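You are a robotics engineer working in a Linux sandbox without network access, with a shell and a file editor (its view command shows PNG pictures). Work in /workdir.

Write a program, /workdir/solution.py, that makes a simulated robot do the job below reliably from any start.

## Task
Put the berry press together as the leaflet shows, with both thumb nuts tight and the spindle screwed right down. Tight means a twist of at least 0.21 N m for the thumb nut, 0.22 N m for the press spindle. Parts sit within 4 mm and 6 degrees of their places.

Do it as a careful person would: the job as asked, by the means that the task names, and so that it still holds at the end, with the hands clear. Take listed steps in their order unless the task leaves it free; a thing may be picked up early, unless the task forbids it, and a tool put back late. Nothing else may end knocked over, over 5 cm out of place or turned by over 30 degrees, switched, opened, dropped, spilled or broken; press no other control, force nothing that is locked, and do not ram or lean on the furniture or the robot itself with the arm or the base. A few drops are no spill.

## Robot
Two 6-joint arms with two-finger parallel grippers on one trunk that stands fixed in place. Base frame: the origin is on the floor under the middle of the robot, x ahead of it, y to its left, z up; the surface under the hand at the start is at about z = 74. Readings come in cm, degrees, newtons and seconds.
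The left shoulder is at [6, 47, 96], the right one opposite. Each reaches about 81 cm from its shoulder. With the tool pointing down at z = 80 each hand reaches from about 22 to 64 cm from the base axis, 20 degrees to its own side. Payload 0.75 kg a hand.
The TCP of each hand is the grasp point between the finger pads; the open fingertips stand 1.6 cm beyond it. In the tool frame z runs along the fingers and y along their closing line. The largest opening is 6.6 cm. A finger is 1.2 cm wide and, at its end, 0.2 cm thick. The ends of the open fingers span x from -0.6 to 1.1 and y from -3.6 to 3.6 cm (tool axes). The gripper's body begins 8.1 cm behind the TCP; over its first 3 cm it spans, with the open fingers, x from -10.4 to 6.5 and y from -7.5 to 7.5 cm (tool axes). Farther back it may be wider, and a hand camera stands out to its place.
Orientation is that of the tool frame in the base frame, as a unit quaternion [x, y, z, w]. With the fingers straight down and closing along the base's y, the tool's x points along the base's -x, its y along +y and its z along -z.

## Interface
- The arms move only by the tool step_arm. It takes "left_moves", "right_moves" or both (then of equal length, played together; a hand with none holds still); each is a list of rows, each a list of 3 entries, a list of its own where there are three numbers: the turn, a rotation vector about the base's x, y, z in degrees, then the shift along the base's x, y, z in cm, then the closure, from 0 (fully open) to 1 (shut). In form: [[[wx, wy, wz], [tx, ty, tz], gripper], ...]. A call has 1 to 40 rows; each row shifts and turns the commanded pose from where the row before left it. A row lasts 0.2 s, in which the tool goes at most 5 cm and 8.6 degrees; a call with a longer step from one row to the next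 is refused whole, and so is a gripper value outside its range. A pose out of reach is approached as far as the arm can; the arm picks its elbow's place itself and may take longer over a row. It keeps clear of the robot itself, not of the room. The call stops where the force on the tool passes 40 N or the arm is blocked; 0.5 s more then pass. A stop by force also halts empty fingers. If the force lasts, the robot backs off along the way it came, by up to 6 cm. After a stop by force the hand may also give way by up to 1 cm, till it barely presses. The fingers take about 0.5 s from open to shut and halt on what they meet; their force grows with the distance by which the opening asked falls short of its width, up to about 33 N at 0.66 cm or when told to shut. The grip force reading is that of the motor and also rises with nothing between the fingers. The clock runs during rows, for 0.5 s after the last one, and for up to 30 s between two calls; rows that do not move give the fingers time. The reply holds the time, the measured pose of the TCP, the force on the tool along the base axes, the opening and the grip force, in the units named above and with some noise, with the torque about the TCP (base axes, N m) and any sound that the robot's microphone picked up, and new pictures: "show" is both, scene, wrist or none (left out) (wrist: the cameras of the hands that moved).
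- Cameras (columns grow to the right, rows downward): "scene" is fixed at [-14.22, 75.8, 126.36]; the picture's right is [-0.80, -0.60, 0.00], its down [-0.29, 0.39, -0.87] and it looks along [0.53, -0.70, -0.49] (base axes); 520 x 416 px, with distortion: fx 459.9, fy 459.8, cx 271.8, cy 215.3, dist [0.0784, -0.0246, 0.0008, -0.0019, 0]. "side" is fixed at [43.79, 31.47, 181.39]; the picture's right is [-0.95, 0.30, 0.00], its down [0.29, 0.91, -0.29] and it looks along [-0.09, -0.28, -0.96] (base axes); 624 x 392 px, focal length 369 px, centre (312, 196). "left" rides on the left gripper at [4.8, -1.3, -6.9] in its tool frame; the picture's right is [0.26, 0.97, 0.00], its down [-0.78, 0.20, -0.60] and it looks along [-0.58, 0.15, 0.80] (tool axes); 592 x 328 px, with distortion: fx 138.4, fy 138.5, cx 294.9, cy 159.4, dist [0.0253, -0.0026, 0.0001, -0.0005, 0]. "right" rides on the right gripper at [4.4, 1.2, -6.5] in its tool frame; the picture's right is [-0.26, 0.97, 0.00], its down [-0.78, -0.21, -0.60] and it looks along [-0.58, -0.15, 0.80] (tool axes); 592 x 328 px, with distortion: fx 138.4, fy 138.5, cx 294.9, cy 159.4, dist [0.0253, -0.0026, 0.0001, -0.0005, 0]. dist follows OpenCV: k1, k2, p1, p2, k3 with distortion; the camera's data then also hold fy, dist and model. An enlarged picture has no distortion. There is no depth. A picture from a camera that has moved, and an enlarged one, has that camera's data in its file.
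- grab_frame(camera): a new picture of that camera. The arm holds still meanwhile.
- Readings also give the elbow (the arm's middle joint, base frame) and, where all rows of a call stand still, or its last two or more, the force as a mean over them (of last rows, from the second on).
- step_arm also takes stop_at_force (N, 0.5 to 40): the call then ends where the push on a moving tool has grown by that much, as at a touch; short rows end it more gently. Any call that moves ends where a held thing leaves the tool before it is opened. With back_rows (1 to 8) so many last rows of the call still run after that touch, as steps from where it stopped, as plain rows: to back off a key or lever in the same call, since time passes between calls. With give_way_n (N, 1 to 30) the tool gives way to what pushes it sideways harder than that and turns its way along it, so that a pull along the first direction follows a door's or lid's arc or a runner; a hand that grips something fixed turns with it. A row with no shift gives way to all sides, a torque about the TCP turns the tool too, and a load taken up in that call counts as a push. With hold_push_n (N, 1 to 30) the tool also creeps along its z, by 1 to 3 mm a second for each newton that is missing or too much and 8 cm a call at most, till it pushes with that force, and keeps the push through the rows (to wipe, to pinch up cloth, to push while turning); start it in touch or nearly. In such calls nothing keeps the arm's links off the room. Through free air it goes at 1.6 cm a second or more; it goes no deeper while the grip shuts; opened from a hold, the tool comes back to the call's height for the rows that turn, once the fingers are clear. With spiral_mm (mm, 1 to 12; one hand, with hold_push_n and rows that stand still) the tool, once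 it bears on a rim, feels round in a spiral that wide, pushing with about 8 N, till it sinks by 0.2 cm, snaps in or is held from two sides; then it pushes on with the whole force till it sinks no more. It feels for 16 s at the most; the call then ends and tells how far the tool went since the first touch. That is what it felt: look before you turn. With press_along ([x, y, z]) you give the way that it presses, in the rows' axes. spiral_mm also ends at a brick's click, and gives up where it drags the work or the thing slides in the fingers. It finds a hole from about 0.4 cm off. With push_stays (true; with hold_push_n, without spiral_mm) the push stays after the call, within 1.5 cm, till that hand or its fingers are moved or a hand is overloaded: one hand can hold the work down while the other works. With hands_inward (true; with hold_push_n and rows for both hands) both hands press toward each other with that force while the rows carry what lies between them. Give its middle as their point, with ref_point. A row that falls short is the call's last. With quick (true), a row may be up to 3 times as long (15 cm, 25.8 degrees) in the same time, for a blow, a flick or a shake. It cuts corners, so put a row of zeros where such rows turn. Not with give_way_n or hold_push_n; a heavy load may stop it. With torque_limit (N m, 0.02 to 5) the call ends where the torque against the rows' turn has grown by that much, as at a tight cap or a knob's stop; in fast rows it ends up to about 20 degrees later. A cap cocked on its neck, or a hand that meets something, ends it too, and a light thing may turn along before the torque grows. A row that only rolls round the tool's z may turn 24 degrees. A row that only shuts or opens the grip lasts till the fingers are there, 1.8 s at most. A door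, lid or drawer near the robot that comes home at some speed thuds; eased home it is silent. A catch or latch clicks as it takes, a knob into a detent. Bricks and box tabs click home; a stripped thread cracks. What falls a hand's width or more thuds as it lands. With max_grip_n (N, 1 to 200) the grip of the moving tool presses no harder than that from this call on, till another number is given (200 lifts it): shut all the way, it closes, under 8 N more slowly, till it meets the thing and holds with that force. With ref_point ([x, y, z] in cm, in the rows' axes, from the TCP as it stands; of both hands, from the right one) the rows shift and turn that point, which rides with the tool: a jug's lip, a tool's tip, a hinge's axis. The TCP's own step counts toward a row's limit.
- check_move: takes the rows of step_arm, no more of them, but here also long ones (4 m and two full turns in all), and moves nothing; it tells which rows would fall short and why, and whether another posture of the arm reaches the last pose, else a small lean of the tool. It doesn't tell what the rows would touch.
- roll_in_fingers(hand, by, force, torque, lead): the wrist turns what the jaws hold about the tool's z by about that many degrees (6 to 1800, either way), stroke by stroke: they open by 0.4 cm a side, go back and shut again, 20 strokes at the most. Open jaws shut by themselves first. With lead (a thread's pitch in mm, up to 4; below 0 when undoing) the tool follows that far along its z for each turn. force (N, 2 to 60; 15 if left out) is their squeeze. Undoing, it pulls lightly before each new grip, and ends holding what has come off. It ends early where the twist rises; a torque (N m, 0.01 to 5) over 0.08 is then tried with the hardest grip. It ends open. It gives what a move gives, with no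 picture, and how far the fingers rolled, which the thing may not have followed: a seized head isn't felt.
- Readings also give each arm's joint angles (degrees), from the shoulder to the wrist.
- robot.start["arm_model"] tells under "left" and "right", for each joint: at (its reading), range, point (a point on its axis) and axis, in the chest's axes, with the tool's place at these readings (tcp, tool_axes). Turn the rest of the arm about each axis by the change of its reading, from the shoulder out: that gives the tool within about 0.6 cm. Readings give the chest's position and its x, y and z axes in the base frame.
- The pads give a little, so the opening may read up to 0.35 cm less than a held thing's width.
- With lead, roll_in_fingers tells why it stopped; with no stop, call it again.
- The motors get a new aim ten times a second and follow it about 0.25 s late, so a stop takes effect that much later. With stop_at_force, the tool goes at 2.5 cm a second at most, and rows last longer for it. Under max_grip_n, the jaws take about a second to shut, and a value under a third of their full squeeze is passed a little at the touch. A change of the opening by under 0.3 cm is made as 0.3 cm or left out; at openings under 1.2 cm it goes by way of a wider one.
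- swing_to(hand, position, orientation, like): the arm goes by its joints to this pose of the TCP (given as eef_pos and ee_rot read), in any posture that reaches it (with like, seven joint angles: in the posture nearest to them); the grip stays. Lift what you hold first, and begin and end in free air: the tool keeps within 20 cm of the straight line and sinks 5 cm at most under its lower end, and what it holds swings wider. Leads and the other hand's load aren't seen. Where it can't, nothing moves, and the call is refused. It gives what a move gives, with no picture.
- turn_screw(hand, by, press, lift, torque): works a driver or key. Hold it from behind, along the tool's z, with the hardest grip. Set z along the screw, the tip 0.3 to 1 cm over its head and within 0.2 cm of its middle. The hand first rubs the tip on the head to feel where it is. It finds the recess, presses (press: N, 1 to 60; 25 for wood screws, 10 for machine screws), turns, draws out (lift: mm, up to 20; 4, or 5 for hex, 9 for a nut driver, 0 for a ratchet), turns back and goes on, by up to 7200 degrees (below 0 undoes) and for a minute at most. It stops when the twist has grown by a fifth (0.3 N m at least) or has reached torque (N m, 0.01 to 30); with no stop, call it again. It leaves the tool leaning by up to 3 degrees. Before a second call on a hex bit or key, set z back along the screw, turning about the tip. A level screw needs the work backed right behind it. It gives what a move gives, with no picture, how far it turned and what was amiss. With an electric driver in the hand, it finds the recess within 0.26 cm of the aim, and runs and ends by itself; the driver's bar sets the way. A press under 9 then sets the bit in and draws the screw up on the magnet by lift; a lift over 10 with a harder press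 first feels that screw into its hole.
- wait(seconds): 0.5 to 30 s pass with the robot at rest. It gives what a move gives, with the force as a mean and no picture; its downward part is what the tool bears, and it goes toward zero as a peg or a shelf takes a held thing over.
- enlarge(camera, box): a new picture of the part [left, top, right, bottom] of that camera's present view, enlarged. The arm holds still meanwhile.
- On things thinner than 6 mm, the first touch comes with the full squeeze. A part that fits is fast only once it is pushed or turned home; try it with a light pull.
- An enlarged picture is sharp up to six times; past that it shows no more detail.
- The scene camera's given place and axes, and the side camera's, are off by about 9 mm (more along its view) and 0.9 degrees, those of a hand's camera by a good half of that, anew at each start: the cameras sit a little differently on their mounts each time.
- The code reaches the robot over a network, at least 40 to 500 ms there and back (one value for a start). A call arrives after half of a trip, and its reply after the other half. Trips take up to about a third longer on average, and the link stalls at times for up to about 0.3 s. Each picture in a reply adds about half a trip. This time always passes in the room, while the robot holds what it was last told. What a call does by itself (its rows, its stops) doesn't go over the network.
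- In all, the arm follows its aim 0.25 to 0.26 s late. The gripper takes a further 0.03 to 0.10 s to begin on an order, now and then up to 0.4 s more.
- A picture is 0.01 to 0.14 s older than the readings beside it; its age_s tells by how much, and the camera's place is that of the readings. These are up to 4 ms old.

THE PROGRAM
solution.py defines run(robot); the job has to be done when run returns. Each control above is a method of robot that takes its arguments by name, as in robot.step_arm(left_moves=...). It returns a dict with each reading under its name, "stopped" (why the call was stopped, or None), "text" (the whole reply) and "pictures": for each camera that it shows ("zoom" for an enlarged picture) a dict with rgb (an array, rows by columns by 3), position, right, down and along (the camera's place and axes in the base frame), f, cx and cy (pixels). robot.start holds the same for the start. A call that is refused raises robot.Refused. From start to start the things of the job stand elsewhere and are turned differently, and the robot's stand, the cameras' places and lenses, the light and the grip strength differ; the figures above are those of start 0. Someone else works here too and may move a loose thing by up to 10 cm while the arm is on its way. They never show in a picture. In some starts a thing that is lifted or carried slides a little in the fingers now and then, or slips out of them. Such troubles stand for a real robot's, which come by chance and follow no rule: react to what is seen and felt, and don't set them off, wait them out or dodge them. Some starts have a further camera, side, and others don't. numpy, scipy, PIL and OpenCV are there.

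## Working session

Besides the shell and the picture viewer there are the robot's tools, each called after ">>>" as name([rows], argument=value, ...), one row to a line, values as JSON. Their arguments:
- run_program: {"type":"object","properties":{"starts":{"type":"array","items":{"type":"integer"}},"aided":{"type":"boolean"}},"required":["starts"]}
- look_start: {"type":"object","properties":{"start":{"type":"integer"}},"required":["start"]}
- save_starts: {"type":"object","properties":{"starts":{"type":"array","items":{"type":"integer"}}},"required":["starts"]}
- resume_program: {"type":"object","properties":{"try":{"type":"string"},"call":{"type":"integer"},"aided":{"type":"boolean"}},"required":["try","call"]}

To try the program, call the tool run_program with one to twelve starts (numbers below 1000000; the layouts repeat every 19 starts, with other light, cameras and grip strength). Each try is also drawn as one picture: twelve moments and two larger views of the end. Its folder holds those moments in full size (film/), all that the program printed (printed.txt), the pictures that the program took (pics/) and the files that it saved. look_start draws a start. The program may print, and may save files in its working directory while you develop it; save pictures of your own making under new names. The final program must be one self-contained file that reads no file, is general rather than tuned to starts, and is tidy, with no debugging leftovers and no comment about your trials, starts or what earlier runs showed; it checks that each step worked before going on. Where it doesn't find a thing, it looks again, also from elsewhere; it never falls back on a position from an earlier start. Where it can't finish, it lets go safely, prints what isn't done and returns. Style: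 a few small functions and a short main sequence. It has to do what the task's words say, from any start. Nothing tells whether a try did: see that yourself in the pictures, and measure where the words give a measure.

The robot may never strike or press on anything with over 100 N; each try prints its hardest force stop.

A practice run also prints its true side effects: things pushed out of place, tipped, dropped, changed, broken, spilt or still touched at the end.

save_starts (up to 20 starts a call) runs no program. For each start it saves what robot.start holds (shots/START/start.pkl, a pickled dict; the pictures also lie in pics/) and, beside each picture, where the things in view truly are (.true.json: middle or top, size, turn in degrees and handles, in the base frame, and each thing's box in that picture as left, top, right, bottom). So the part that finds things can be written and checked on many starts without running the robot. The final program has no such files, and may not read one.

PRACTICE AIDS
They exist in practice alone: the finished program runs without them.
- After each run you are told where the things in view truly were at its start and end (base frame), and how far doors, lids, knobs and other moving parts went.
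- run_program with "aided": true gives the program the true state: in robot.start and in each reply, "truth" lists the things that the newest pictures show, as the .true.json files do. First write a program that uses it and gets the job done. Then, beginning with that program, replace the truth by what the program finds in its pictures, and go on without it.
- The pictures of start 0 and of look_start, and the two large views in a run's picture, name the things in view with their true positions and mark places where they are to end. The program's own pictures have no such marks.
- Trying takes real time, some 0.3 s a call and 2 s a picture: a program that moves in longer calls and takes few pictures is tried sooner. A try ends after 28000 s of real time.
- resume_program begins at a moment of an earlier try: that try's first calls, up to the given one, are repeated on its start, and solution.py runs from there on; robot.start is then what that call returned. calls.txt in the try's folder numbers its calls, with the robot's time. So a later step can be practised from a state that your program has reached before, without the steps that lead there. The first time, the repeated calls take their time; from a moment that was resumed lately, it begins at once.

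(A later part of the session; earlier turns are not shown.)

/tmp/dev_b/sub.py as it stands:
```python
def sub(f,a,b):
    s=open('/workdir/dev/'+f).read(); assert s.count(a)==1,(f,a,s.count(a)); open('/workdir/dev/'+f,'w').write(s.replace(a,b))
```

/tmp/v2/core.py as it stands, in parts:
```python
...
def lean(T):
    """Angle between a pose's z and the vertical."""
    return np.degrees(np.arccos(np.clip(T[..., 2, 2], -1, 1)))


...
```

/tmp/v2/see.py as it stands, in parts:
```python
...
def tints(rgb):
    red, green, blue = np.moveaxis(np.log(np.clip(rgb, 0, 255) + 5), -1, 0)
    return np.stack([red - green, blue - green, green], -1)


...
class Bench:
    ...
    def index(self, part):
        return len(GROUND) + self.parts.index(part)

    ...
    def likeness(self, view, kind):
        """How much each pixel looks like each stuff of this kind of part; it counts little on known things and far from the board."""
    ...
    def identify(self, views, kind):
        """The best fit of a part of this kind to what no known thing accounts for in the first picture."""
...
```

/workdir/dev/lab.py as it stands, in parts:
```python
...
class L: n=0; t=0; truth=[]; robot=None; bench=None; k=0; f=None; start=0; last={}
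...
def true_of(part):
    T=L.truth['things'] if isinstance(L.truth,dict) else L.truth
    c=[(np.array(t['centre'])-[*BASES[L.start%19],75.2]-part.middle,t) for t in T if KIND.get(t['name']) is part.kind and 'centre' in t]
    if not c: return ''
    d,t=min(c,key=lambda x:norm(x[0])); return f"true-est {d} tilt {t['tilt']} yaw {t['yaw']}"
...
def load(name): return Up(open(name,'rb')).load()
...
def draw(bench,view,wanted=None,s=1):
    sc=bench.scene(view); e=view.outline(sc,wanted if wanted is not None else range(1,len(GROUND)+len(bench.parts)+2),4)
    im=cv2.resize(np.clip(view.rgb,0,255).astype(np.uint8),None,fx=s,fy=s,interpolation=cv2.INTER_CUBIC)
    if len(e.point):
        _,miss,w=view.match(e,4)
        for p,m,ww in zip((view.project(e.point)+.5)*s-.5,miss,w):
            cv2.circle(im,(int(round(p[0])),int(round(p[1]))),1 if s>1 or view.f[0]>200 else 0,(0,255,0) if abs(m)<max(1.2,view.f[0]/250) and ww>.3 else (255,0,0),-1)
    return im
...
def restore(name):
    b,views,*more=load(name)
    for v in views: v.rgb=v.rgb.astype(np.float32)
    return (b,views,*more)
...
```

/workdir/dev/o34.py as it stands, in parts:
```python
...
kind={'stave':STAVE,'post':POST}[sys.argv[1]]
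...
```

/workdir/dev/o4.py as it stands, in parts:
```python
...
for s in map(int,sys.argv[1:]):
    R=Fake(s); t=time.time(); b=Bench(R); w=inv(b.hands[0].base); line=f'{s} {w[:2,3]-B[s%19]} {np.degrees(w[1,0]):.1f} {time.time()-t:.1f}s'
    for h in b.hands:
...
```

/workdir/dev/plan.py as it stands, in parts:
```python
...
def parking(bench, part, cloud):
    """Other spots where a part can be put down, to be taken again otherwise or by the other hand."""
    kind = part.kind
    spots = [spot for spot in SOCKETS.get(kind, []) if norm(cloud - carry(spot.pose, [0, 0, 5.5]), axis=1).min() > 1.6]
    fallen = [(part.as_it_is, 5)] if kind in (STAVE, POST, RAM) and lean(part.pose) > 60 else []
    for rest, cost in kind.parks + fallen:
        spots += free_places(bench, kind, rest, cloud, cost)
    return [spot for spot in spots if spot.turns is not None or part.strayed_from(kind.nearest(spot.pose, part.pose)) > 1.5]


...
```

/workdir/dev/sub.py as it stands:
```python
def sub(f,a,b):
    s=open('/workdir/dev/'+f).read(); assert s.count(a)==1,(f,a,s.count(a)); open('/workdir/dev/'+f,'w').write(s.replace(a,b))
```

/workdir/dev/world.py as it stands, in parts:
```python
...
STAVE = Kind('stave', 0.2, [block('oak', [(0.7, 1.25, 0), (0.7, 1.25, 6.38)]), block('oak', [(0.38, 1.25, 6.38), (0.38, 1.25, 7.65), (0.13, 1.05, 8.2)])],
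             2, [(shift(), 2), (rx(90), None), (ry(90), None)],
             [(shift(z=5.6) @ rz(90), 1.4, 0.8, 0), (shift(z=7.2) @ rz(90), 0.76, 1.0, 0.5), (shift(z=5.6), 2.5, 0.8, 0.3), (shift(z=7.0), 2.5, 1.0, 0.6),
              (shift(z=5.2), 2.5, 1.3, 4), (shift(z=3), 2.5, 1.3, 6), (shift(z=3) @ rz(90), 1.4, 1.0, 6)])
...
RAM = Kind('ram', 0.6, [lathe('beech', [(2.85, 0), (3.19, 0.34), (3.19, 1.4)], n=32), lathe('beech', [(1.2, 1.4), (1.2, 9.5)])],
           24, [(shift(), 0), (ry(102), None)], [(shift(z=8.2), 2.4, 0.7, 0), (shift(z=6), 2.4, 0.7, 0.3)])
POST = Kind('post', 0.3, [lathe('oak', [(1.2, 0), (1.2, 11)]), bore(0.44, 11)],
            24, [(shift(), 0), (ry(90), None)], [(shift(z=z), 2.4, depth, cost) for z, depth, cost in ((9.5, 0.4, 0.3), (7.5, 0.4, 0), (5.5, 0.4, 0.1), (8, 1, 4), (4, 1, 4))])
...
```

```bash
cd /workdir/dev; python - <<'P'
from sub import sub
sub('plan.py',"""    for rest, cost in kind.parks + [(part.as_it_is, 5)] * (kind in (STAVE, POST, RAM) and lean(part.pose) > 60):
""","""    fallen = [(part.as_it_is, 5)] if kind in (STAVE, POST, RAM) and lean(part.pose) > 60 else []
    for rest, cost in kind.parks + fallen:
""")
P
(python o34.py stave 61 59 > /tmp/s1.txt &  python o34.py post 61 59 > /tmp/s2.txt; wait); cat /tmp/s1.txt /tmp/s2.txt
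```

```text
61 [8.7 0.9 1.3] OK right 1.4 tilt 45>45 [-12. -28.   0.] 6s
61 [-3.4 35.2  1.3] OK left 1.4 tilt 7>7 [-8. 42.  0.] 7s
61 [ 2.8 17.2  2.6] OK left 1.4 tilt 8>8 [-14.  34.   1.] 6s
61 [ 9.2 16.2  0.7] OK left 2.5 tilt 15>15 [-8. 42. -0.] 7s
61 [-9.2 29.4  2.6] OK left 1.4 tilt 30>60 [-8. 34.  0.] 6s
61 [-2.7 25.9  2.1] OK left 2.5 tilt 15>75 [-0. 34.  0.] 7s
61 [ 1.8 27.3  2.1] OK left 2.5 tilt 45>45 [-8. 28.  0.] 5s
61 [-3.5 31.7  2.1] OK left 2.5 tilt 8>8 [-12. -14.   1.] 7s
61 [ 2.9 21.8  2.1] OK left 2.5 tilt 15>75 [-0. 34.  0.] 6s
61 [ 3.8 23.6  2.1] NONE 7s
59 [-6.2 12.3  1.3] OK left 1.4 tilt 30>60 [-16.   4.   0.] 6s
59 [-0.8 29.4  2.1] OK left 2.5 tilt 30>60 [-16.   4.   0.] 6s
59 [-6.5 13.4  1.3] OK left 1.4 tilt 38>52 [-16.   6.   0.] 6s
59 [-10.7   6.6   1.3] OK right 1.4 tilt 38>38 [-14. -14.   1.] 7s
59 [-7.9 18.6  2.6] OK right 1.4 tilt 30>60 [-16. -16.   0.] 7s
59 [ 7.9 23.3  0.7] NONE 8s
59 [3.1 2.7 0.7] NONE 7s
59 [-10.   29.5   2.6] OK left 1.4 tilt 52>38 [-16.   4.   0.] 7s
59 [ 0.3 23.4  2.1] OK left 2.5 tilt 38>52 [-16.   4.   0.] 8s
59 [-8.  11.2  0.7] OK left 2.5 tilt 7>7 [-22.   0.  -0.] 6s
61 [-2.7 34.   2.6] OK left 2.4 tilt 52>38 [-3. 11.  2.] 1s
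61 [8.7 7.8 1.2] OK left 2.4 tilt 15>0 [ 6. 24.  1.] 12s
61 [-7.4 27.3  2.6] OK left 2.4 tilt 22>68 [-3. 11.  2.] 12s
61 [ 9.  24.7  1.2] OK left 2.4 tilt 38>53 [-3. 11.  2.] 12s
61 [ 4.2 20.1  2.6] OK left 2.4 tilt 27>68 [-3. 11.  2.] 12s
61 [-15.   16.7   2.6] OK left 2.4 tilt 8>83 [-3. 11.  2.] 12s
61 [ 6.4 30.9  2.6] OK left 2.4 tilt 15>75 [-3. 11.  2.] 11s
61 [ 2.7 29.3  2.6] OK left 2.4 tilt 47>45 [-3. 11.  2.] 1s
61 [ 7.3 12.3  1.2] OK left 2.4 tilt 0>0 [ 6. 24.  1.] 11s
61 [-9.6 26.5  2.6] OK left 2.4 tilt 52>38 [-3. 11.  2.] 1s
59 [ 5.6 -2.4  1.2] NONE 12s
59 [-15.8   5.8   1.2] OK right 2.4 tilt 33>60 [ -4. -11.   2.] 12s
59 [-13.2  21.    2.6] OK left 2.4 tilt 15>75 [-10.  12.   0.] 13s
59 [ 2.9 21.8  2.6] OK left 2.4 tilt 30>60 [-10.  12.   0.] 11s
59 [ 6.6 20.9  1.2] OK left 2.4 tilt 8>8 [-18.  42.   0.] 11s
59 [-7.1 17.3  2.6] OK left 2.4 tilt 38>52 [-14.   6.   0.] 11s
59 [9.9 5.  1.2] NONE 12s
59 [-0.8 29.4  2.6] OK left 2.4 tilt 30>60 [-14.   6.   0.] 11s
59 [ 9.3 26.8  1.2] OK left 2.4 tilt 8>8 [-18.  42.   0.] 11s
59 [ 3.7 19.5  2.6] OK left 2.4 tilt 8>8 [-22.  16.   0.] 11s
```

```bash
cd /workdir; grep -vE "follow|send|pin " runs/038_start57/log.txt | sed -n '/^\[226 /,/^\[275 /p' | cut -c1-170; grep -vE "follow|send|pin " runs/038_start67/log.txt | sed -n '/^\[68 /,/^\[158 /p' | cut -c1-170; cat m.sh
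```

```text
[226 321s] DROPPING stave [-2.66  7.1  23.87]
[227 322s] SOUND heard: thud
[227 322s]   open 1.96 -> 2.0 F0.1 [-0.06  0.11  0.15  0.21  0.08 -0.27]
[228 324s]   open 0.00 -> 0.0 F18.4 [-0.05  0.1   0.03  0.38  0.28 -0.27]
[229 325s] MISHAP the stave slipped out of the fingers
[229 325s] FORGET stave [-2.84  7.16 24.19] true-est [  3.74  -8.06 -18.09] tilt 0 yaw -45.0
[230 326s]   open 1.20 -> 1.2 F0.1 [-0.13  0.11  0.06  0.27  0.24 -0.01]
[233 330s] look l b0.59 q0.00 hand [ 0.09  0.1  -0.04 -0.11  0.15  0.1 ] base [-2.33  2.23 -0.11]
[237 335s] look l b0.59 q0.00 hand [ 0.04  0.06  0.05 -0.17 -0.19 -0.07] base [-2.32  2.23 -0.08]
[239 339s] look l b0.60 q0.00 hand [ 0.06  0.03 -0.12  0.    0.    0.02] base [-2.33  2.22 -0.11]
[243 343s] look l b0.63 q0.00 hand [ 0.08  0.03  0.05 -0.1  -0.09  0.01] base [-2.32  2.22 -0.1 ]
[245 348s] look l b0.64 q0.00 hand [ 0.08  0.04 -0.04  0.04 -0.04 -0.01] base [-2.33  2.23 -0.06]
[249 351s] look l b0.68 q0.00 hand [ 0.05  0.06 -0.04  0.05  0.02 -0.01] base [-2.34  2.23 -0.04]
[254 361s] look r b0.73 q0.00 hand [-0.05 -0.05  0.06  0.03 -0.24  0.31] base [-2.33  2.23 -0.01]
[258 366s] look r b0.73 q0.00 hand [ 0.06 -0.03  0.04  0.08  0.   -0.02] base [-2.34  2.23 -0.01]
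[262 370s] look r b0.67 q0.00 hand [-0.06 -0.07 -0.04 -0.01  0.08  0.08] base [-2.33  2.22  0.  ]
[265 380s] look l b0.61 q0.00 hand [-0.02 -0.04  0.04  0.01 -0.24  0.05] base [-2.32  2.23 -0.03]
[268 389s] look r b0.69 q0.00 hand [ 0.03 -0.07 -0.03  0.06 -0.06 -0.04] base [-2.32  2.22 -0.03]
[271 396s] look l b0.57 q0.00 hand [ 0.02 -0.02 -0.14 -0.07  0.08 -0.01] base [-2.32  2.23  0.03]
[273 401s] look l b0.65 q0.00 hand [ 0.01  0.08  0.05  0.06 -0.1   0.11] base [-2.33  2.23 -0.01]
[275 406s] look l b0.64 q0.00 hand [ 0.1  -0.01  0.04  0.    0.12  0.05] base [-2.34  2.23 -0.03]
[68 126s] DROPPING stave [-6.94 16.72 14.63]
[69 127s] SOUND heard: thud
[69 127s]   open 3.70 -> 3.73 F0.1 [ 0.02 -0.02  0.02 -0.17  0.01 -0.08]
[70 129s]   open 0.00 -> 0.0 F18.1 [-0.03  0.01  0.01 -0.   -0.   -0.  ]
[71 130s] MISHAP the stave slipped out of the fingers
[71 130s] FORGET stave [-7.43 17.03 14.92] true-est [ -0.07   5.47 -10.82] tilt 0 yaw -90.0
[72 131s]   open 1.20 -> 1.2 F0.1 [-0.07  0.01  0.    0.08  0.07 -0.  ]
[75 136s] look l b0.62 q0.00 hand [-0.07 -0.05  0.07 -0.12  0.02 -0.32] base [-2.27  2.13 -0.1 ]
[79 142s] look l b0.69 q0.00 hand [ 0.21 -0.03  0.06 -0.33 -0.27  0.03] base [-2.27  2.14 -0.11]
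[83 148s] look l b0.68 q0.00 hand [ 0.15 -0.01 -0.01 -0.06 -0.15  0.08] base [-2.27  2.15 -0.13]
[87 155s] look l b0.65 q0.00 hand [ 0.1   0.04 -0.12  0.12 -0.08  0.03] base [-2.27  2.15 -0.17]
[91 162s] look l b0.65 q0.00 hand [ 0.17 -0.01 -0.   -0.11 -0.29  0.03] base [-2.27  2.16 -0.17]
[95 168s] look l b0.62 q0.00 hand [ 0.06  0.1  -0.03  0.12  0.03  0.19] base [-2.26  2.17 -0.21]
[100 179s] look r b0.59 q0.00 hand [-0.03 -0.02 -0.09 -0.07  0.12  0.07] base [-2.26  2.16 -0.09]
[104 186s] look r b0.62 q0.00 hand [-0.01 -0.02  0.1   0.02 -0.01  0.01] base [-2.26  2.16 -0.06]
[106 186s] PLAN stave [-7.46 15.93 14.57] left 2.5 tilt 8>8 to [ 0.91 -1.03  2.04] [-44.  56.  49.  -5.  67.   0.]
[109 198s]   open 3.30 -> 3.3 F0.1 [ 0.02 -0.01  0.02 -0.08 -0.08 -0.32]
[112 198s] look l b0.66 q0.39 hand [ 0.12  0.02  0.01  0.02 -0.1   0.05] stave [ 0.22  0.56 -0.18 -1.43 -0.41  7.67] at [-7.28 16.59 14.38] lean 1.9 true-est [ -0.22   5.
[112 198s] FORGET stave [-7.28 16.59 14.38] true-est [ -0.22   5.91 -10.28] tilt 0 yaw -90.0
[112 198s] MISHAP the stave is not where it was
[114 204s] look l b0.65 q0.00 hand [ 0.18  0.01  0.06 -0.12 -0.13  0.02] base [-2.26  2.22  0.01]
[118 210s] look l b0.61 q0.00 hand [ 0.04  0.04 -0.11  0.05  0.01 -0.04] base [-2.26  2.22 -0.01]
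[122 217s] look l b0.64 q0.00 hand [ 0.21  0.04  0.02 -0.09 -0.22  0.1 ] base [-2.26  2.22 -0.05]
[126 223s] look l b0.63 q0.00 hand [ 0.09 -0.02 -0.06  0.12 -0.11  0.01] base [-2.26  2.23 -0.05]
[128 228s] look l b0.66 q0.00 hand [ 0.16 -0.05  0.13 -0.22 -0.26  0.04] base [-2.25  2.23 -0.05]
[132 228s] identify stave q0.32 [-11.08  20.35   0.95] lean 88 true-est [-0.02  0.05  0.45] tilt 99 yaw 90.0
[134 237s] look l b0.61 q0.00 hand [ 0.06  0.04 -0.08  0.21 -0.13  0.09] base [-2.25  2.23 -0.05]
[139 250s] look r b0.61 q0.00 hand [-0.04  0.05 -0.06 -0.11  0.17  0.03] base [-2.24  2.22  0.01]
[143 256s] look r b0.57 q0.00 hand [-0.14  0.08 -0.07 -0.2  -0.11 -0.25] base [-2.24  2.22  0.04]
[145 262s] look r b0.66 q0.00 hand [-0.01  0.04  0.06 -0.05 -0.07  0.2 ] base [-2.24  2.22  0.04]
[148 272s] look l b0.66 q0.00 hand [ 0.19  0.05 -0.18  0.23 -0.06  0.02] base [-2.24  2.22  0.11]
[151 282s] look r b0.61 q0.00 hand [ 0.07 -0.01  0.08 -0.08 -0.13 -0.01] base [-2.25  2.22  0.13]
[154 290s] look l b0.56 q0.00 hand [ 0.3   0.02  0.26 -0.13 -0.5   0.13] base [-2.25  2.23  0.18]
[156 296s] look l b0.67 q0.00 hand [-0.05  0.13 -0.01  0.24  0.1   0.14] base [-2.25  2.23  0.06]
[158 301s] look l b0.68 q0.00 hand [ 0.07  0.08 -0.12  0.11  0.13 -0.04] base [-2.24  2.22  0.05]
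#!/bin/bash
# m.sh run pattern cols [scale] : montage of overlays
python - "$@" <<'P'
import sys,glob,cv2; sys.path.insert(0,'/workdir/dev'); from ld import mont
fs=[]
for p in sys.argv[2].split(','): fs+=sorted(glob.glob(f'/workdir/runs/{sys.argv[1]}/ov/{p.zfill(4) if p.isdigit() else p}.jpg'))
print([f.split('/')[-1][:-4] for f in fs]); mont([cv2.imread(f) for f in fs],int(sys.argv[3]),rgb=False,s=float(sys.argv[4]) if len(sys.argv)>4 else 1)
P
```

```bash
cd /workdir/dev; python - <<'P'
from lab import *
ims=[]
for f in ['038_start57/st/0237.pkl','038_start57/st/0239.pkl','038_start67/st/0079.pkl','038_start67/st/0083.pkl']:
    b,views,*_=restore('/workdir/runs/'+f)
    v=views[-1]; ims.append(cv2.resize(np.uint8(v.rgb),None,fx=1.6,fy=1.6,interpolation=cv2.INTER_CUBIC))
    print(f,[x.rgb.shape for x in views])
cv2.imwrite('/tmp/a.png',np.vstack([np.hstack(ims[:2]),np.hstack(ims[2:])])[...,::-1])
P
```

```text
038_start57/st/0237.pkl [(328, 592, 3), (417, 520, 3), (328, 592, 3)]
038_start57/st/0239.pkl [(328, 592, 3)]
038_start67/st/0079.pkl [(328, 592, 3), (417, 520, 3), (328, 592, 3)]
038_start67/st/0083.pkl [(328, 592, 3), (417, 520, 3), (328, 592, 3)]
```

View /tmp/a.png

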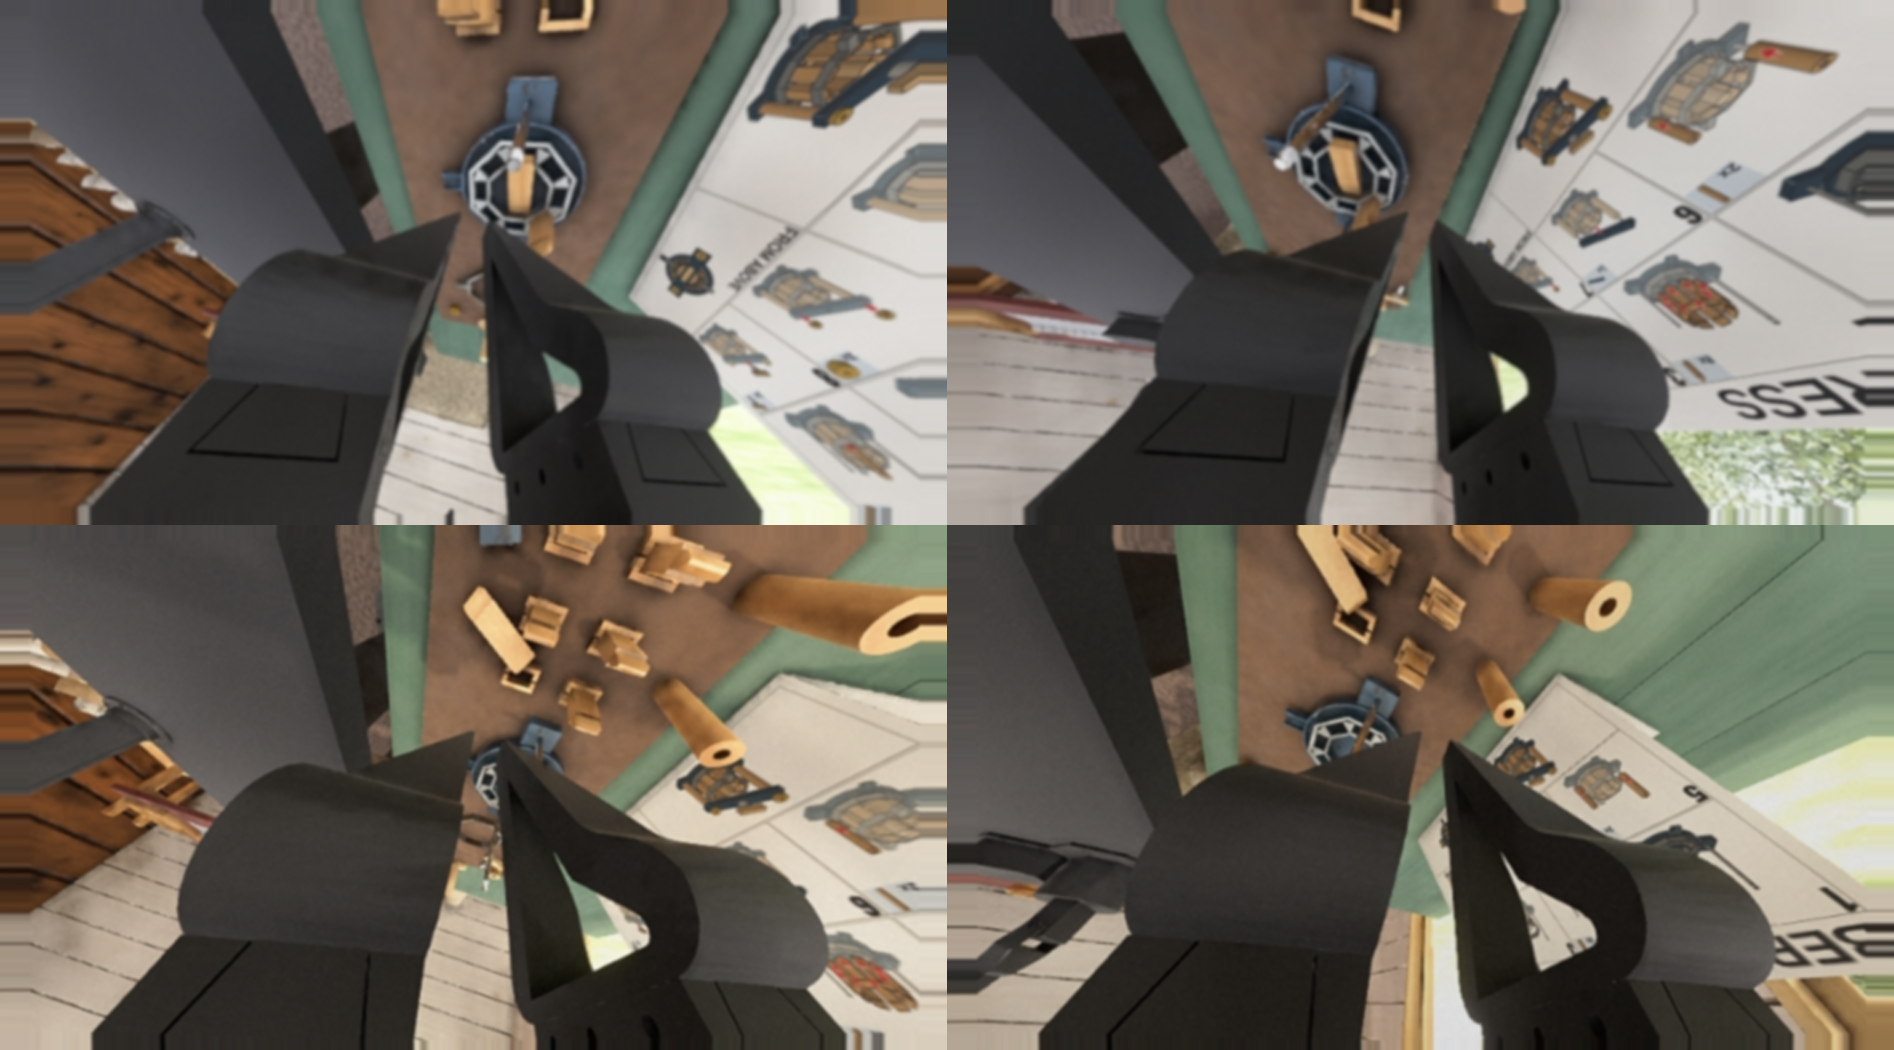

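```bash
cd /workdir/dev; cat > o35.py <<'P'
from lab import *
ims=[]
for f in ['038_start57/st/0237.pkl','038_start57/st/0239.pkl','038_start67/st/0079.pkl','038_start67/st/0083.pkl']:
    b,views,*_=restore('/workdir/runs/'+f); L.start=int(f[9:11]); L.truth=pickle.load(open('/workdir/runs/'+f[:-4]+'.truth','rb'))
    v=views[-1]; t=time.time(); like=b.likeness(v,STAVE); q,p=b.identify([v],STAVE)
    print(f,round(q,2),*((p.middle,lean(p.pose),true_of(p)) if p else ()),f'{time.time()-t:.1f}s')
    if p: b.parts.append(p)
    ims.append(np.hstack([draw(b,v,[b.index(p)] if p else [1]),np.uint8(255*np.repeat(like[0][...,None],3,2))]))
cv2.imwrite('/tmp/a.png',np.vstack(ims)[...,::-1])
P
python o35.py
```

```text
038_start57/st/0237.pkl 0 1.1s
038_start57/st/0239.pkl 0 1.2s
038_start67/st/0079.pkl 0.24 [-10.74  21.23   1.21] 90.03566286266313 true-est [-0.36 -0.83  0.19] tilt 99 yaw 90.0 1.4s
038_start67/st/0083.pkl 0.23 [-8.38 19.94  4.01] 16.826902534797863 true-est [0.88 2.56 0.09] tilt 0 yaw -90.0 1.5s
```

View /tmp/a.png

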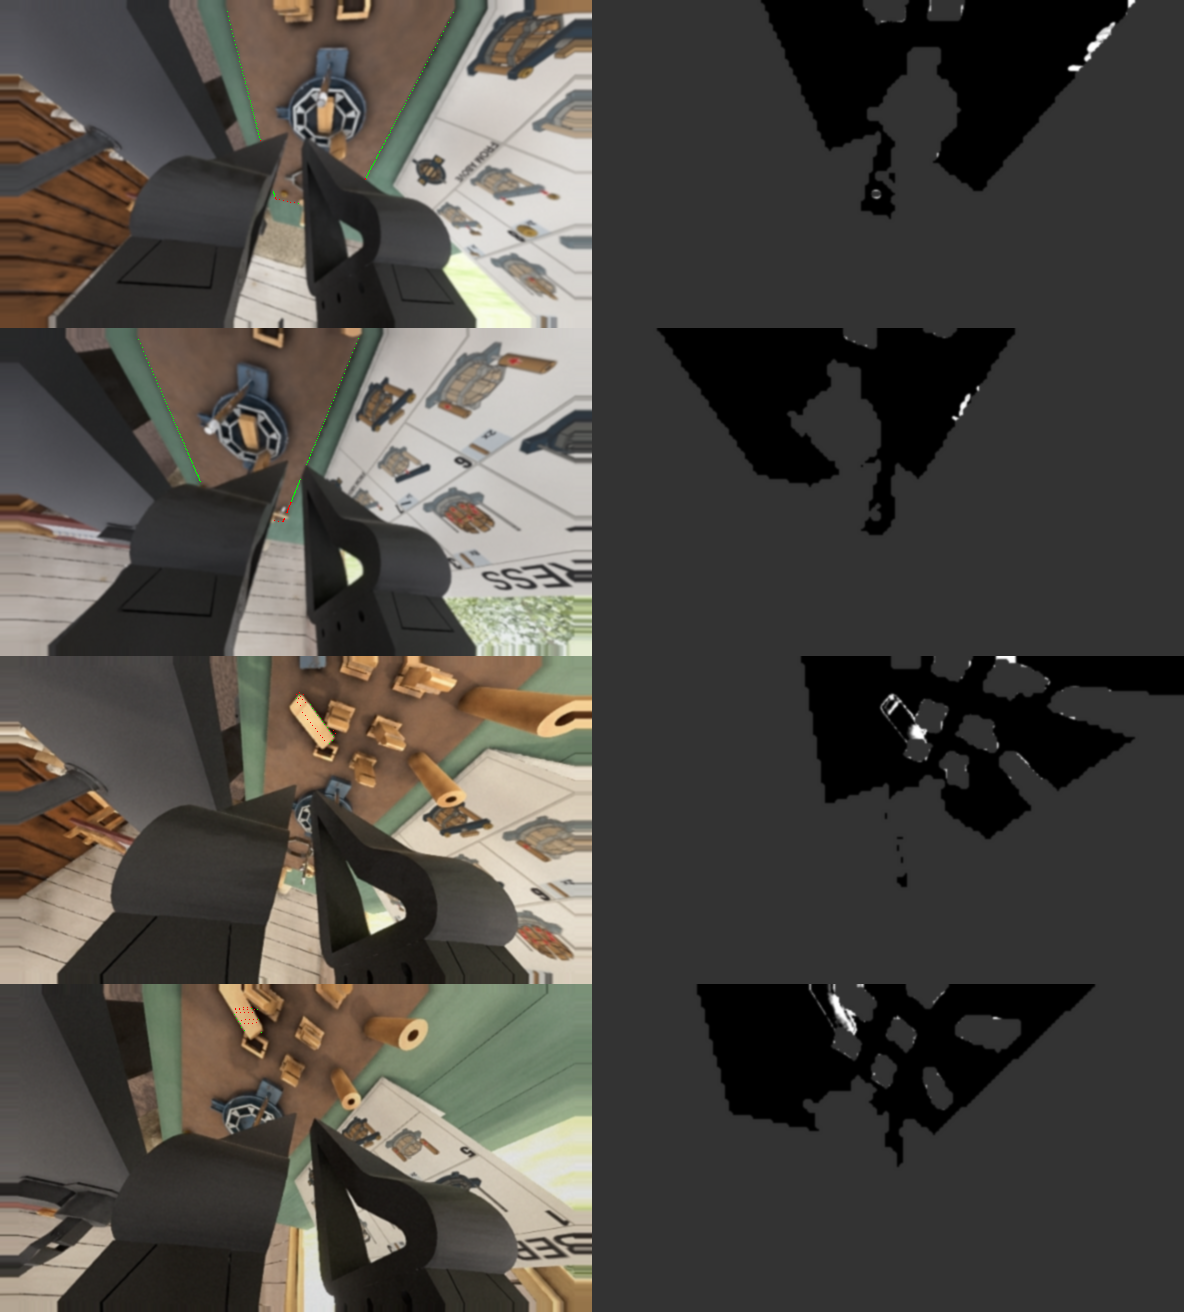

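```bash
cd /workdir/dev; python - <<'P'
from lab import *
for f,pts in [('038_start57/st/0237.pkl',[(327,115),(325,125)]),('038_start57/st/0239.pkl',[(247,103),(249,115)]),('038_start67/st/0079.pkl',[(310,60),(303,50),(320,75)]),('038_start67/st/0083.pkl',[(240,15),(235,8)])]:
    b,views,*_=restore('/workdir/runs/'+f); v=views[-1]; b.likeness(v,STAVE); t=tints(v.rgb)-v.source.board_tint
    print(f,[ (t[y-1:y+2,x-1:x+2].mean((0,1)).round(2),v.rgb[y,x]) for x,y in pts])
P
sed -n 1,400p core.py | grep -n "def \|^class " 
```

```text
038_start57/st/0237.pkl [(array([ 0.03, -0.23,  0.62], dtype=float32), array([217., 169., 113.], dtype=float32)), (array([ 0.04, -0.22,  0.56], dtype=float32), array([204., 157., 106.], dtype=float32))]
038_start57/st/0239.pkl [(array([ 0.03, -0.23,  0.64], dtype=float32), array([202., 156., 104.], dtype=float32)), (array([ 0.02, -0.21,  0.57], dtype=float32), array([187., 146.,  99.], dtype=float32))]
038_start67/st/0079.pkl [(array([-0.12, -0.07,  0.78], dtype=float32), array([243., 207., 147.], dtype=float32)), (array([-0.06, -0.1 ,  0.68], dtype=float32), array([231., 183., 125.], dtype=float32)), (array([-0.06, -0.1 ,  0.7 ], dtype=float32), array([236., 190., 131.], dtype=float32))]
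038_start67/st/0083.pkl [(array([-0.06, -0.1 ,  0.64], dtype=float32), array([218., 175., 121.], dtype=float32)), (array([-0.09, -0.09,  0.68], dtype=float32), array([220., 182., 127.], dtype=float32))]
11:def shift(x=0., y=0., z=0.):
17:def motion(steps):
26:def turn(axis, angles):
35:def rx(angles): return turn(0, angles)
36:def ry(angles): return turn(1, angles)
37:def rz(angles): return turn(2, angles)
44:def unit(v):
48:def carry(T, points):
52:def gap(A, B):
58:def nudge(T, steps):
65:def lean(T):
70:def heading(T):
74:def grid(*axes):
78:def span(half, step):
83:def spread(shifts, turns, frame=shift()):
98:class Solid:
101:    def __init__(self, stuff, rings, smooth=False):
122:def block(stuff, levels, at=shift()):
127:def box(stuff, xs, ys, zs):
131:def lathe(stuff, levels, at=shift(), n=24):
137:def rounded(stuff, x, y, z0, z1, r):
147:def ring(stuff, profile, n=8):
153:class Model:
156:    def __init__(self, solids):
167:def cast(scene, eye, rays):
192:def balance(across):
199:class View:
202:    def __init__(self, picture):
218:    def project(self, points):
222:    def rays(self, pixels):
225:    def inside(self, pixels):
229:    def colours(self, pixels):
232:    def frame(self, points, most):
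239:    def across(self, point, along):
243:    def outline(self, scene, wanted, spacing=4):
275:    def match(self, edges, reach):
290:    def pull(self, point, across, frame):
297:    def edge_map(self, tint, sector, scale):
309:    def rate(self, edges, moves, slack):
```

```bash
cd /workdir/dev; sed -n 1,330p core.py
```

```text
from collections import namedtuple

import cv2
import numpy as np
from scipy.spatial import cKDTree
from scipy.spatial.transform import Rotation


# ------------------------------------------------------------------ poses (4 x 4; cm and degrees)

def shift(x=0., y=0., z=0.):
    T = np.eye(4)
    T[:3, 3] = x, y, z
    return T


def motion(steps):
    """Poses from steps: a shift and a rotation vector."""
    steps = np.array(steps, float)
    T = np.tile(np.eye(4), steps.shape[:-1] + (1, 1))
    T[..., :3, :3] = Rotation.from_rotvec(steps[..., 3:], degrees=True).as_matrix()
    T[..., :3, 3] = steps[..., :3]
    return T


def turn(axis, angles):
    """Turns about the x (0), y (1) or z (2) axis."""
    c, s = np.cos(np.radians(angles)), np.sin(np.radians(angles))
    i, j = (axis + 1) % 3, (axis + 2) % 3
    T = np.tile(np.eye(4), np.shape(angles) + (1, 1))
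    T[..., i, i], T[..., i, j], T[..., j, i], T[..., j, j] = c, -s, s, c
    return T


def rx(angles): return turn(0, angles)
def ry(angles): return turn(1, angles)
def rz(angles): return turn(2, angles)


inv, norm = np.linalg.inv, np.linalg.norm
UP = np.array([0., 0., 1.])


def unit(v):
    return v / (norm(v, axis=-1, keepdims=True) + 1e-12)


def carry(T, points):
    return np.asarray(points, float) @ np.swapaxes(T[..., :3, :3], -1, -2) + (T[:3, 3] if T.ndim == 2 else T[..., None, :3, 3])


def gap(A, B):
    """The step (world axes) from pose A to pose B."""
    between = Rotation.from_matrix(B[..., :3, :3] @ np.swapaxes(A[..., :3, :3], -1, -2))
    return np.concatenate([B[..., :3, 3] - A[..., :3, 3], between.as_rotvec(degrees=True)], -1)


def nudge(T, steps):
    """Pose T after steps in world axes."""
    U = motion(steps) @ T
    U[..., :3, 3] = T[..., :3, 3] + np.asarray(steps)[..., :3]
    return U


def lean(T):
    """Angle between a pose's z and the vertical."""
    return np.degrees(np.arccos(np.clip(T[..., 2, 2], -1, 1)))


def heading(T):
    return np.degrees(np.arctan2(T[1, 0] - T[0, 1], T[0, 0] + T[1, 1]))


def grid(*axes):
    return np.stack(np.meshgrid(*axes, indexing='ij'), -1).reshape(-1, len(axes))


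def span(half, step):
    n = int(np.ceil(half / step - 1e-9))
    return np.arange(-n, n + 1) * step


def spread(shifts, turns, frame=shift()):
    """Covariance of a step with these deviations along and about a frame's axes."""
    change = gap(shift(), frame @ motion(np.eye(6) / 100) @ inv(frame)).T * 100
    return change * np.r_[np.ones(3) * shifts, np.ones(3) * turns] ** 2 @ change.T


# ------------------------------------------------------------------ shapes

COLOUR = dict(  # of a side, of a top
    oak=((180, 130, 80), (225, 185, 130)), beech=((190, 155, 110), (230, 200, 150)), board=((110, 85, 65), (135, 100, 82)), table=((88, 112, 94),) * 2,
    blue=((45, 60, 75), (90, 112, 138)), steel=((65, 68, 70), (215, 215, 215)), brass=((160, 125, 35), (230, 195, 80)),
    dark=((40, 40, 42),) * 2, hole=((40, 28, 20),) * 2, rod=((100, 88, 80),) * 2, bright=((205, 205, 208),) * 2,
    mirror=((205, 195, 185),) * 2, shade=((50, 58, 68),) * 2)


class Solid:
    """A convex body spanned over a stack of rings of points."""

    def __init__(self, stuff, rings, smooth=False):
        rings = np.asarray(rings, float)
        self.stuff, self.points = stuff, rings.reshape(-1, 3)
        self.centre = self.points.mean(0)
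        self.radius = norm(self.points - self.centre, axis=1).max()
        after = np.roll(rings, -1, 1)
        sides = np.cross(after[1:] - rings[:-1], rings[1:] - after[:-1])
        caps = np.cross(rings[[0, -1]], after[[0, -1]]).sum(1)
        normals = unit(np.vstack([sides.reshape(-1, 3), caps]))
        on = np.vstack([rings[:-1].reshape(-1, 3), rings[[0, -1], 0]])
        self.normals = normals * np.sign(((on - self.centre) * normals).sum(1))[:, None]
        self.offsets = (self.normals * on).sum(1)
        m, n = rings.shape[:2]
        face = np.arange((m - 1) * n).reshape(m - 1, n)
        below, above = np.vstack([np.full(n, face.size), face]), np.vstack([face, np.full(n, face.size + 1)])
        self.a = np.vstack([self.points, rings[:-1].reshape(-1, 3)])
        self.b = np.vstack([after.reshape(-1, 3), rings[1:].reshape(-1, 3)])
        self.faces = np.c_[np.r_[below.ravel(), face.ravel()], np.r_[above.ravel(), np.roll(face, 1, 1).ravel()]]
        self.crease = np.r_[np.ones(m * n, bool), np.full(face.size, not smooth)]


def block(stuff, levels, at=shift()):
    """levels: (half x, half y, z) from the bottom up."""
    return Solid(stuff, carry(at, [[(x, y, z), (-x, y, z), (-x, -y, z), (x, -y, z)] for x, y, z in levels]))


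def box(stuff, xs, ys, zs):
    return block(stuff, [(np.ptp(xs) / 2, np.ptp(ys) / 2, z) for z in zs], shift(np.mean(xs), np.mean(ys)))


def lathe(stuff, levels, at=shift(), n=24):
    """levels: (radius, z) from the bottom up."""
    a, k = np.arange(n) * 2 * np.pi / n, 2 / (1 + np.cos(np.pi / n))
    return Solid(stuff, carry(at, [np.c_[k * r * np.cos(a), k * r * np.sin(a), np.full(n, z)] for r, z in levels]), True)


def rounded(stuff, x, y, z0, z1, r):
    """A block whose edges are so round that only its outline shows."""
    corner = np.radians(np.repeat([0, 90, 180, 270], 3) + np.tile([0, 45, 90], 4))
    inner = np.repeat([(1, 1), (-1, 1), (-1, -1), (1, -1)], 3, axis=0) * [x - r, y - r]
    levels = [(0.1, z0), (0.7, z0 + 0.3 * r), (1, z0 + r), (1, z1 - r), (0.7, z1 - 0.3 * r), (0.1, z1)]
    solid = Solid(stuff, [np.c_[inner + k * r * np.c_[np.cos(corner), np.sin(corner)], np.full(12, z)] for k, z in levels])
    solid.crease[:] = False
    return solid


def ring(stuff, profile, n=8):
    """A ring of n straight walls with this cross-section (distance from the axis, z)."""
    t = np.tan(np.pi / n)
    return [Solid(stuff, carry(rz(360 * k / n), [[(r, s * t * r, z) for r, z in profile] for s in (-1, 1)])) for k in range(n)]


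class Model:
    """Solids that move together, with their edges (from a to b) and a cloud of points along these."""

    def __init__(self, solids):
        self.solids = solids
        self.a, self.b, self.crease = (np.concatenate([getattr(s, k) for s in solids]) for k in ('a', 'b', 'crease'))
        self.normals = np.concatenate([s.normals[s.faces] for s in solids])
        self.centres, self.radii = np.array([s.centre for s in solids]), np.array([s.radius for s in solids])
        dense = np.vstack([np.linspace(a, b, int(norm(b - a) / 0.4) + 2) for a, b in zip(self.a, self.b)])
        self.cloud = dense[np.unique(np.round(dense / 0.5), axis=0, return_index=True)[1]]
        self.low, self.high = self.a.min(0), self.a.max(0)
        self.middle, self.corners = (self.low + self.high) / 2, grid(*np.c_[self.low, self.high])


def cast(scene, eye, rays):
    """Depth, colour, index in the scene (a list of model and pose) and gloss of what each ray from the eye meets first."""
    depth, colour, which, glossy = np.full(len(rays), 1e3), np.zeros((len(rays), 3)), np.full(len(rays), -1), np.zeros(len(rays), bool)
    for index, (model, T) in enumerate(scene):
        origin, ways = carry(inv(T), eye), rays @ T[:3, :3]
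        to = model.centres - origin
        near = (to * to).sum(1) - (ways @ to.T) ** 2 < model.radii ** 2
        for k in np.flatnonzero(near.any(0)):
            solid, i = model.solids[k], np.flatnonzero(near[:, k])
            slope = ways[i] @ solid.normals.T
            t = (solid.offsets - solid.normals @ origin) / np.where(slope == 0, 1e-9, slope)
            entries = np.where(slope < 0, t, -1e9)
            entry = entries.max(1)
            hit = (entry < np.where(slope >= 0, t, 1e9).min(1)) & (entry > 0) & (entry < depth[i] - 1e-4)
            lit = np.clip(solid.normals[entries[hit].argmax(1)] @ T[2, :3], 0, 1) ** 4
            i = i[hit]
            depth[i], which[i], colour[i], glossy[i] = entry[hit], index, np.c_[1 - lit, lit] @ COLOUR[solid.stuff], solid.stuff in ('brass', 'mirror')
    return depth, colour, which, glossy


# ------------------------------------------------------------------ edges in pictures

Edges = namedtuple('Edges', 'thing point along step')


def balance(across):
    """Weights by which edges of each direction count about alike, however long they are."""
    way = np.round(np.arctan2(across[:, 1], across[:, 0]) * 6 / np.pi).astype(int) % 6
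    weight = (np.bincount(way)[way] + len(way) / 20 + 2) ** -0.7
    return weight / weight.sum()


class View:
    """A picture without distortion. `read` is the camera's pose as given, `pose` as believed."""

    def __init__(self, picture):
        self.f = np.array([picture['f'], picture.get('fy', picture['f'])])
        self.c = np.array([picture['cx'], picture['cy']]) - 0.5
        rgb = np.ascontiguousarray(picture['rgb'])
        self.size, valid = np.array(rgb.shape[1::-1]), np.ones(rgb.shape[:2], np.uint8)
        if picture.get('dist') is not None:
            K = np.array([[self.f[0], 0, self.c[0]], [0, self.f[1], self.c[1]], [0, 0, 1]])
            maps = cv2.initUndistortRectifyMap(K, np.array(picture['dist'], float), None, K, tuple(self.size), cv2.CV_32FC1)
            rgb = cv2.remap(rgb, *maps, cv2.INTER_CUBIC, borderMode=cv2.BORDER_REPLICATE)
            valid = cv2.remap(valid, *maps, cv2.INTER_NEAREST)
        self.valid = cv2.erode(np.pad(valid, 1), np.ones((7, 7)))
        self.rgb, self.maps = cv2.GaussianBlur(rgb.astype(np.float32), (0, 0), 0.8), {}
        self.read = shift(*picture['position'])
        self.read[:3, :3] = Rotation.from_matrix(np.c_[picture['right'], picture['down'], picture['along']]).as_matrix()
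        self.pose = self.read

    def project(self, points):
        p = carry(inv(self.pose), points)
        return p[..., :2] / np.maximum(p[..., 2:], 0.05) * self.f + self.c

    def rays(self, pixels):
        return unit(np.c_[(pixels - self.c) / self.f, np.ones(len(pixels))]) @ self.pose[:3, :3].T

    def inside(self, pixels):
        u, v = np.clip(pixels + 1.5, 0, self.size + 1).astype(int).T
        return self.valid[v, u] > 0

    def colours(self, pixels):
        return cv2.remap(self.rgb, pixels.astype(np.float32), None, cv2.INTER_LINEAR, borderMode=cv2.BORDER_REPLICATE)

    def frame(self, points, most):
        """The box to enlarge, by `most` times at the most, so that it holds these points."""
        pixels = np.clip(self.project(points), 0, self.size)
        half = self.size / 2 * np.clip(((np.ptp(pixels, axis=0) + 16) / self.size).max(), 1 / most, 1)
        middle = np.clip((pixels.min(0) + pixels.max(0)) / 2, half, self.size - half)
        return np.round(np.r_[middle - half, middle + half]).astype(int).tolist()

    def across(self, point, along):
        """The normals of edges in the picture."""
        return unit(self.project(point + 0.01 * along) - self.project(point))[:, ::-1] * [1, -1]

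    def outline(self, scene, wanted, spacing=4):
        """Points on the visible edges of the wanted things, with the step of colour to be expected at each.

        The picture supplies the brightness of what is glossy, and the colour of what lies far behind an edge."""
        eye, found = self.pose[:3, 3], []
        for index in wanted:
            model, T = scene[index]
            front = np.einsum('efk,ek->ef', model.normals, carry(inv(T), eye) - model.a) > 0
            edge = np.where(model.crease, front.any(1), front[:, 0] != front[:, 1])
            a, b = carry(T, model.a[edge]), carry(T, model.b[edge])
            depth = np.maximum(((a + b) / 2 - eye) @ self.pose[:3, 2], 4)
            length = np.minimum(norm(self.project(a) - self.project(b), axis=1), 2 * norm(a - b, axis=1) * self.f[0] / depth)
            total = np.r_[0, np.cumsum(length)]
            marks = np.arange(spacing / 2, total[-1], spacing)
            k = np.searchsorted(total, marks) - 1
            found.append((np.full(len(k), index), a[k] + ((marks - total[k]) / length[k])[:, None] * (b - a)[k], unit(b - a)[k]))
        thing, point, along = (np.concatenate(x) for x in zip(*found))
        keep = self.inside(self.project(point)) & ((point - eye) @ self.pose[:3, 2] > 3.5)
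        thing, point, along = thing[keep], point[keep], along[keep]
        pixel, across = self.project(point), self.across(point, along)
        beside = np.vstack([self.rays(pixel + s * across) for s in (-0.05, 0.05, -1.2, 1.2)])
        depth, colour, which, glossy = (x.reshape(4, len(point), *x.shape[1:]) for x in cast(scene, eye, beside))
        distance = norm(point - eye, axis=1)
        aside = np.array([[-1], [1], [-1], [1]]) * np.where(glossy, 1 + 0.15 * self.f[0] / distance, 6)
        seen = self.colours(pixel + aside[..., None] * across) if len(point) else colour
        colour[glossy] *= np.clip(seen[glossy, :1] / colour[glossy, :1], 0.3, 1.3)
        colour = np.where(((which <= 0) & (depth > distance + 12))[..., None], seen, colour)
        step = colour[1] - colour[0]
        keep = (np.abs(depth[:2].min(0) - distance) < 0.15) & (norm(step, axis=1) > 18)
        keep &= norm(step - colour[3] + colour[2], axis=1) < 0.6 * norm(step, axis=1)
        return Edges(thing[keep], point[keep], along[keep], step[keep])

    def match(self, edges, reach):
        """For each edge point: the normal, how many pixels along it the picture has that edge, and a weight."""
        across = self.across(edges.point, edges.along)
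        comb = grid(np.arange(-reach - 2, reach + 3), [-1.3, 0, 1.3])
        pixels = self.project(edges.point)[:, None] + comb @ np.stack([across, across[:, ::-1] * [1, -1]], 1)
        colour = self.colours(pixels).reshape(len(across), -1, 3, 3).mean(2)
        change = np.einsum('ntc,nc->nt', colour[:, 2:] - colour[:, :-2], unit(edges.step))
        strength = 2 * change / (colour[:, 2:] + colour[:, :-2] + 60).mean(2)
        worth = np.minimum(strength[:, 1:-1], 0.5) * (change[:, 1:-1] >= change[:, :-2]) * (change[:, 1:-1] > change[:, 2:])
        t = np.arange(-reach, reach + 1)
        i, k = np.arange(len(across)), (worth * np.exp(-(t / reach) ** 2)).argmax(1)
        before, peak, after = change[i, k], change[i, k + 1], change[i, k + 2]
        miss = t[k] + np.clip(0.5 * (before - after) / np.minimum(before - 2 * peak + after, -1e-6), -0.5, 0.5)
        return across, miss, np.clip((worth[i, k] - 0.05) / 0.2, 0, 1)

    def pull(self, point, across, frame):
        """Pixels that edge points move along their normals per step in a frame's axes."""
        p = carry(inv(self.pose), point)
        g = across * self.f / p[:, 2:]
        way = np.c_[g, -(g * p[:, :2]).sum(1) / p[:, 2]] @ self.pose[:3, :3].T @ frame[:3, :3]
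        return np.c_[way, np.radians(np.cross(carry(inv(frame), point), way))]

    def edge_map(self, tint, sector, scale):
        """A shrunken map of how strong a step of this tint and direction is near each pixel."""
        if (tint, scale) not in self.maps:
            small = cv2.resize(self.rgb, None, fx=scale, fy=scale, interpolation=cv2.INTER_AREA)
            tinted, level = small @ unit(np.array(tint, np.float32)), 4 * small.mean(2) + 120
            self.maps[tint, scale] = [cv2.Sobel(tinted, -1, *d) / level for d in ((1, 0), (0, 1))]
        if (tint, sector, scale) not in self.maps:
            (gx, gy), c, s = self.maps[tint, scale], float(np.cos(sector * np.pi / 8)), float(np.sin(sector * np.pi / 8))
            strength = np.clip((gx * c + gy * s - 1.2 * np.abs(gy * c - gx * s)) * 1000, 0, 255).astype(np.uint8)
            self.maps[tint, sector, scale] = np.pad(cv2.GaussianBlur(cv2.dilate(strength, np.ones((3, 3))), (3, 3), 0.7), 1)
        return self.maps[tint, sector, scale]

    def rate(self, edges, moves, slack):
        """How well the edges lie on the picture's, to within `slack` pixels, after each of the moves."""
        if not len(edges.point):
            return np.zeros(len(moves))
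        across, scale = self.across(edges.point, edges.along), min(1., 2. / slack)
        sectors = np.round(np.arctan2(across[:, 1], across[:, 0]) * 8 / np.pi) % 16
        tints = np.round(edges.step / np.abs(edges.step).max(1, keepdims=True))
        keys, key_of = np.unique(np.c_[tints, sectors].astype(int), axis=0, return_inverse=True)
        maps = np.array([self.edge_map(tuple(key[:3]), key[3], scale) for key in keys])
        K = np.diag([*self.f * scale, 1])
        K[:2, 2] = (self.c + 0.5) * scale + 1
        cameras = (K @ (inv(self.pose) @ moves)[:, :3]).astype(np.float32)
        points, weights, scores = np.c_[edges.point, np.ones(len(across))].T.astype(np.float32), np.float32(balance(across) / 255), []
        for chunk in np.array_split(cameras, 1 + len(moves) * len(across) // 200000):
            p = chunk @ points
            u, v = (np.clip(p[:, i] / np.maximum(p[:, 2], 0.1), 0, maps.shape[2 - i] - 1).astype(np.int32) for i in (0, 1))
            scores.append(maps[key_of.ravel(), v, u] @ weights)
        return np.concatenate(scores)
```

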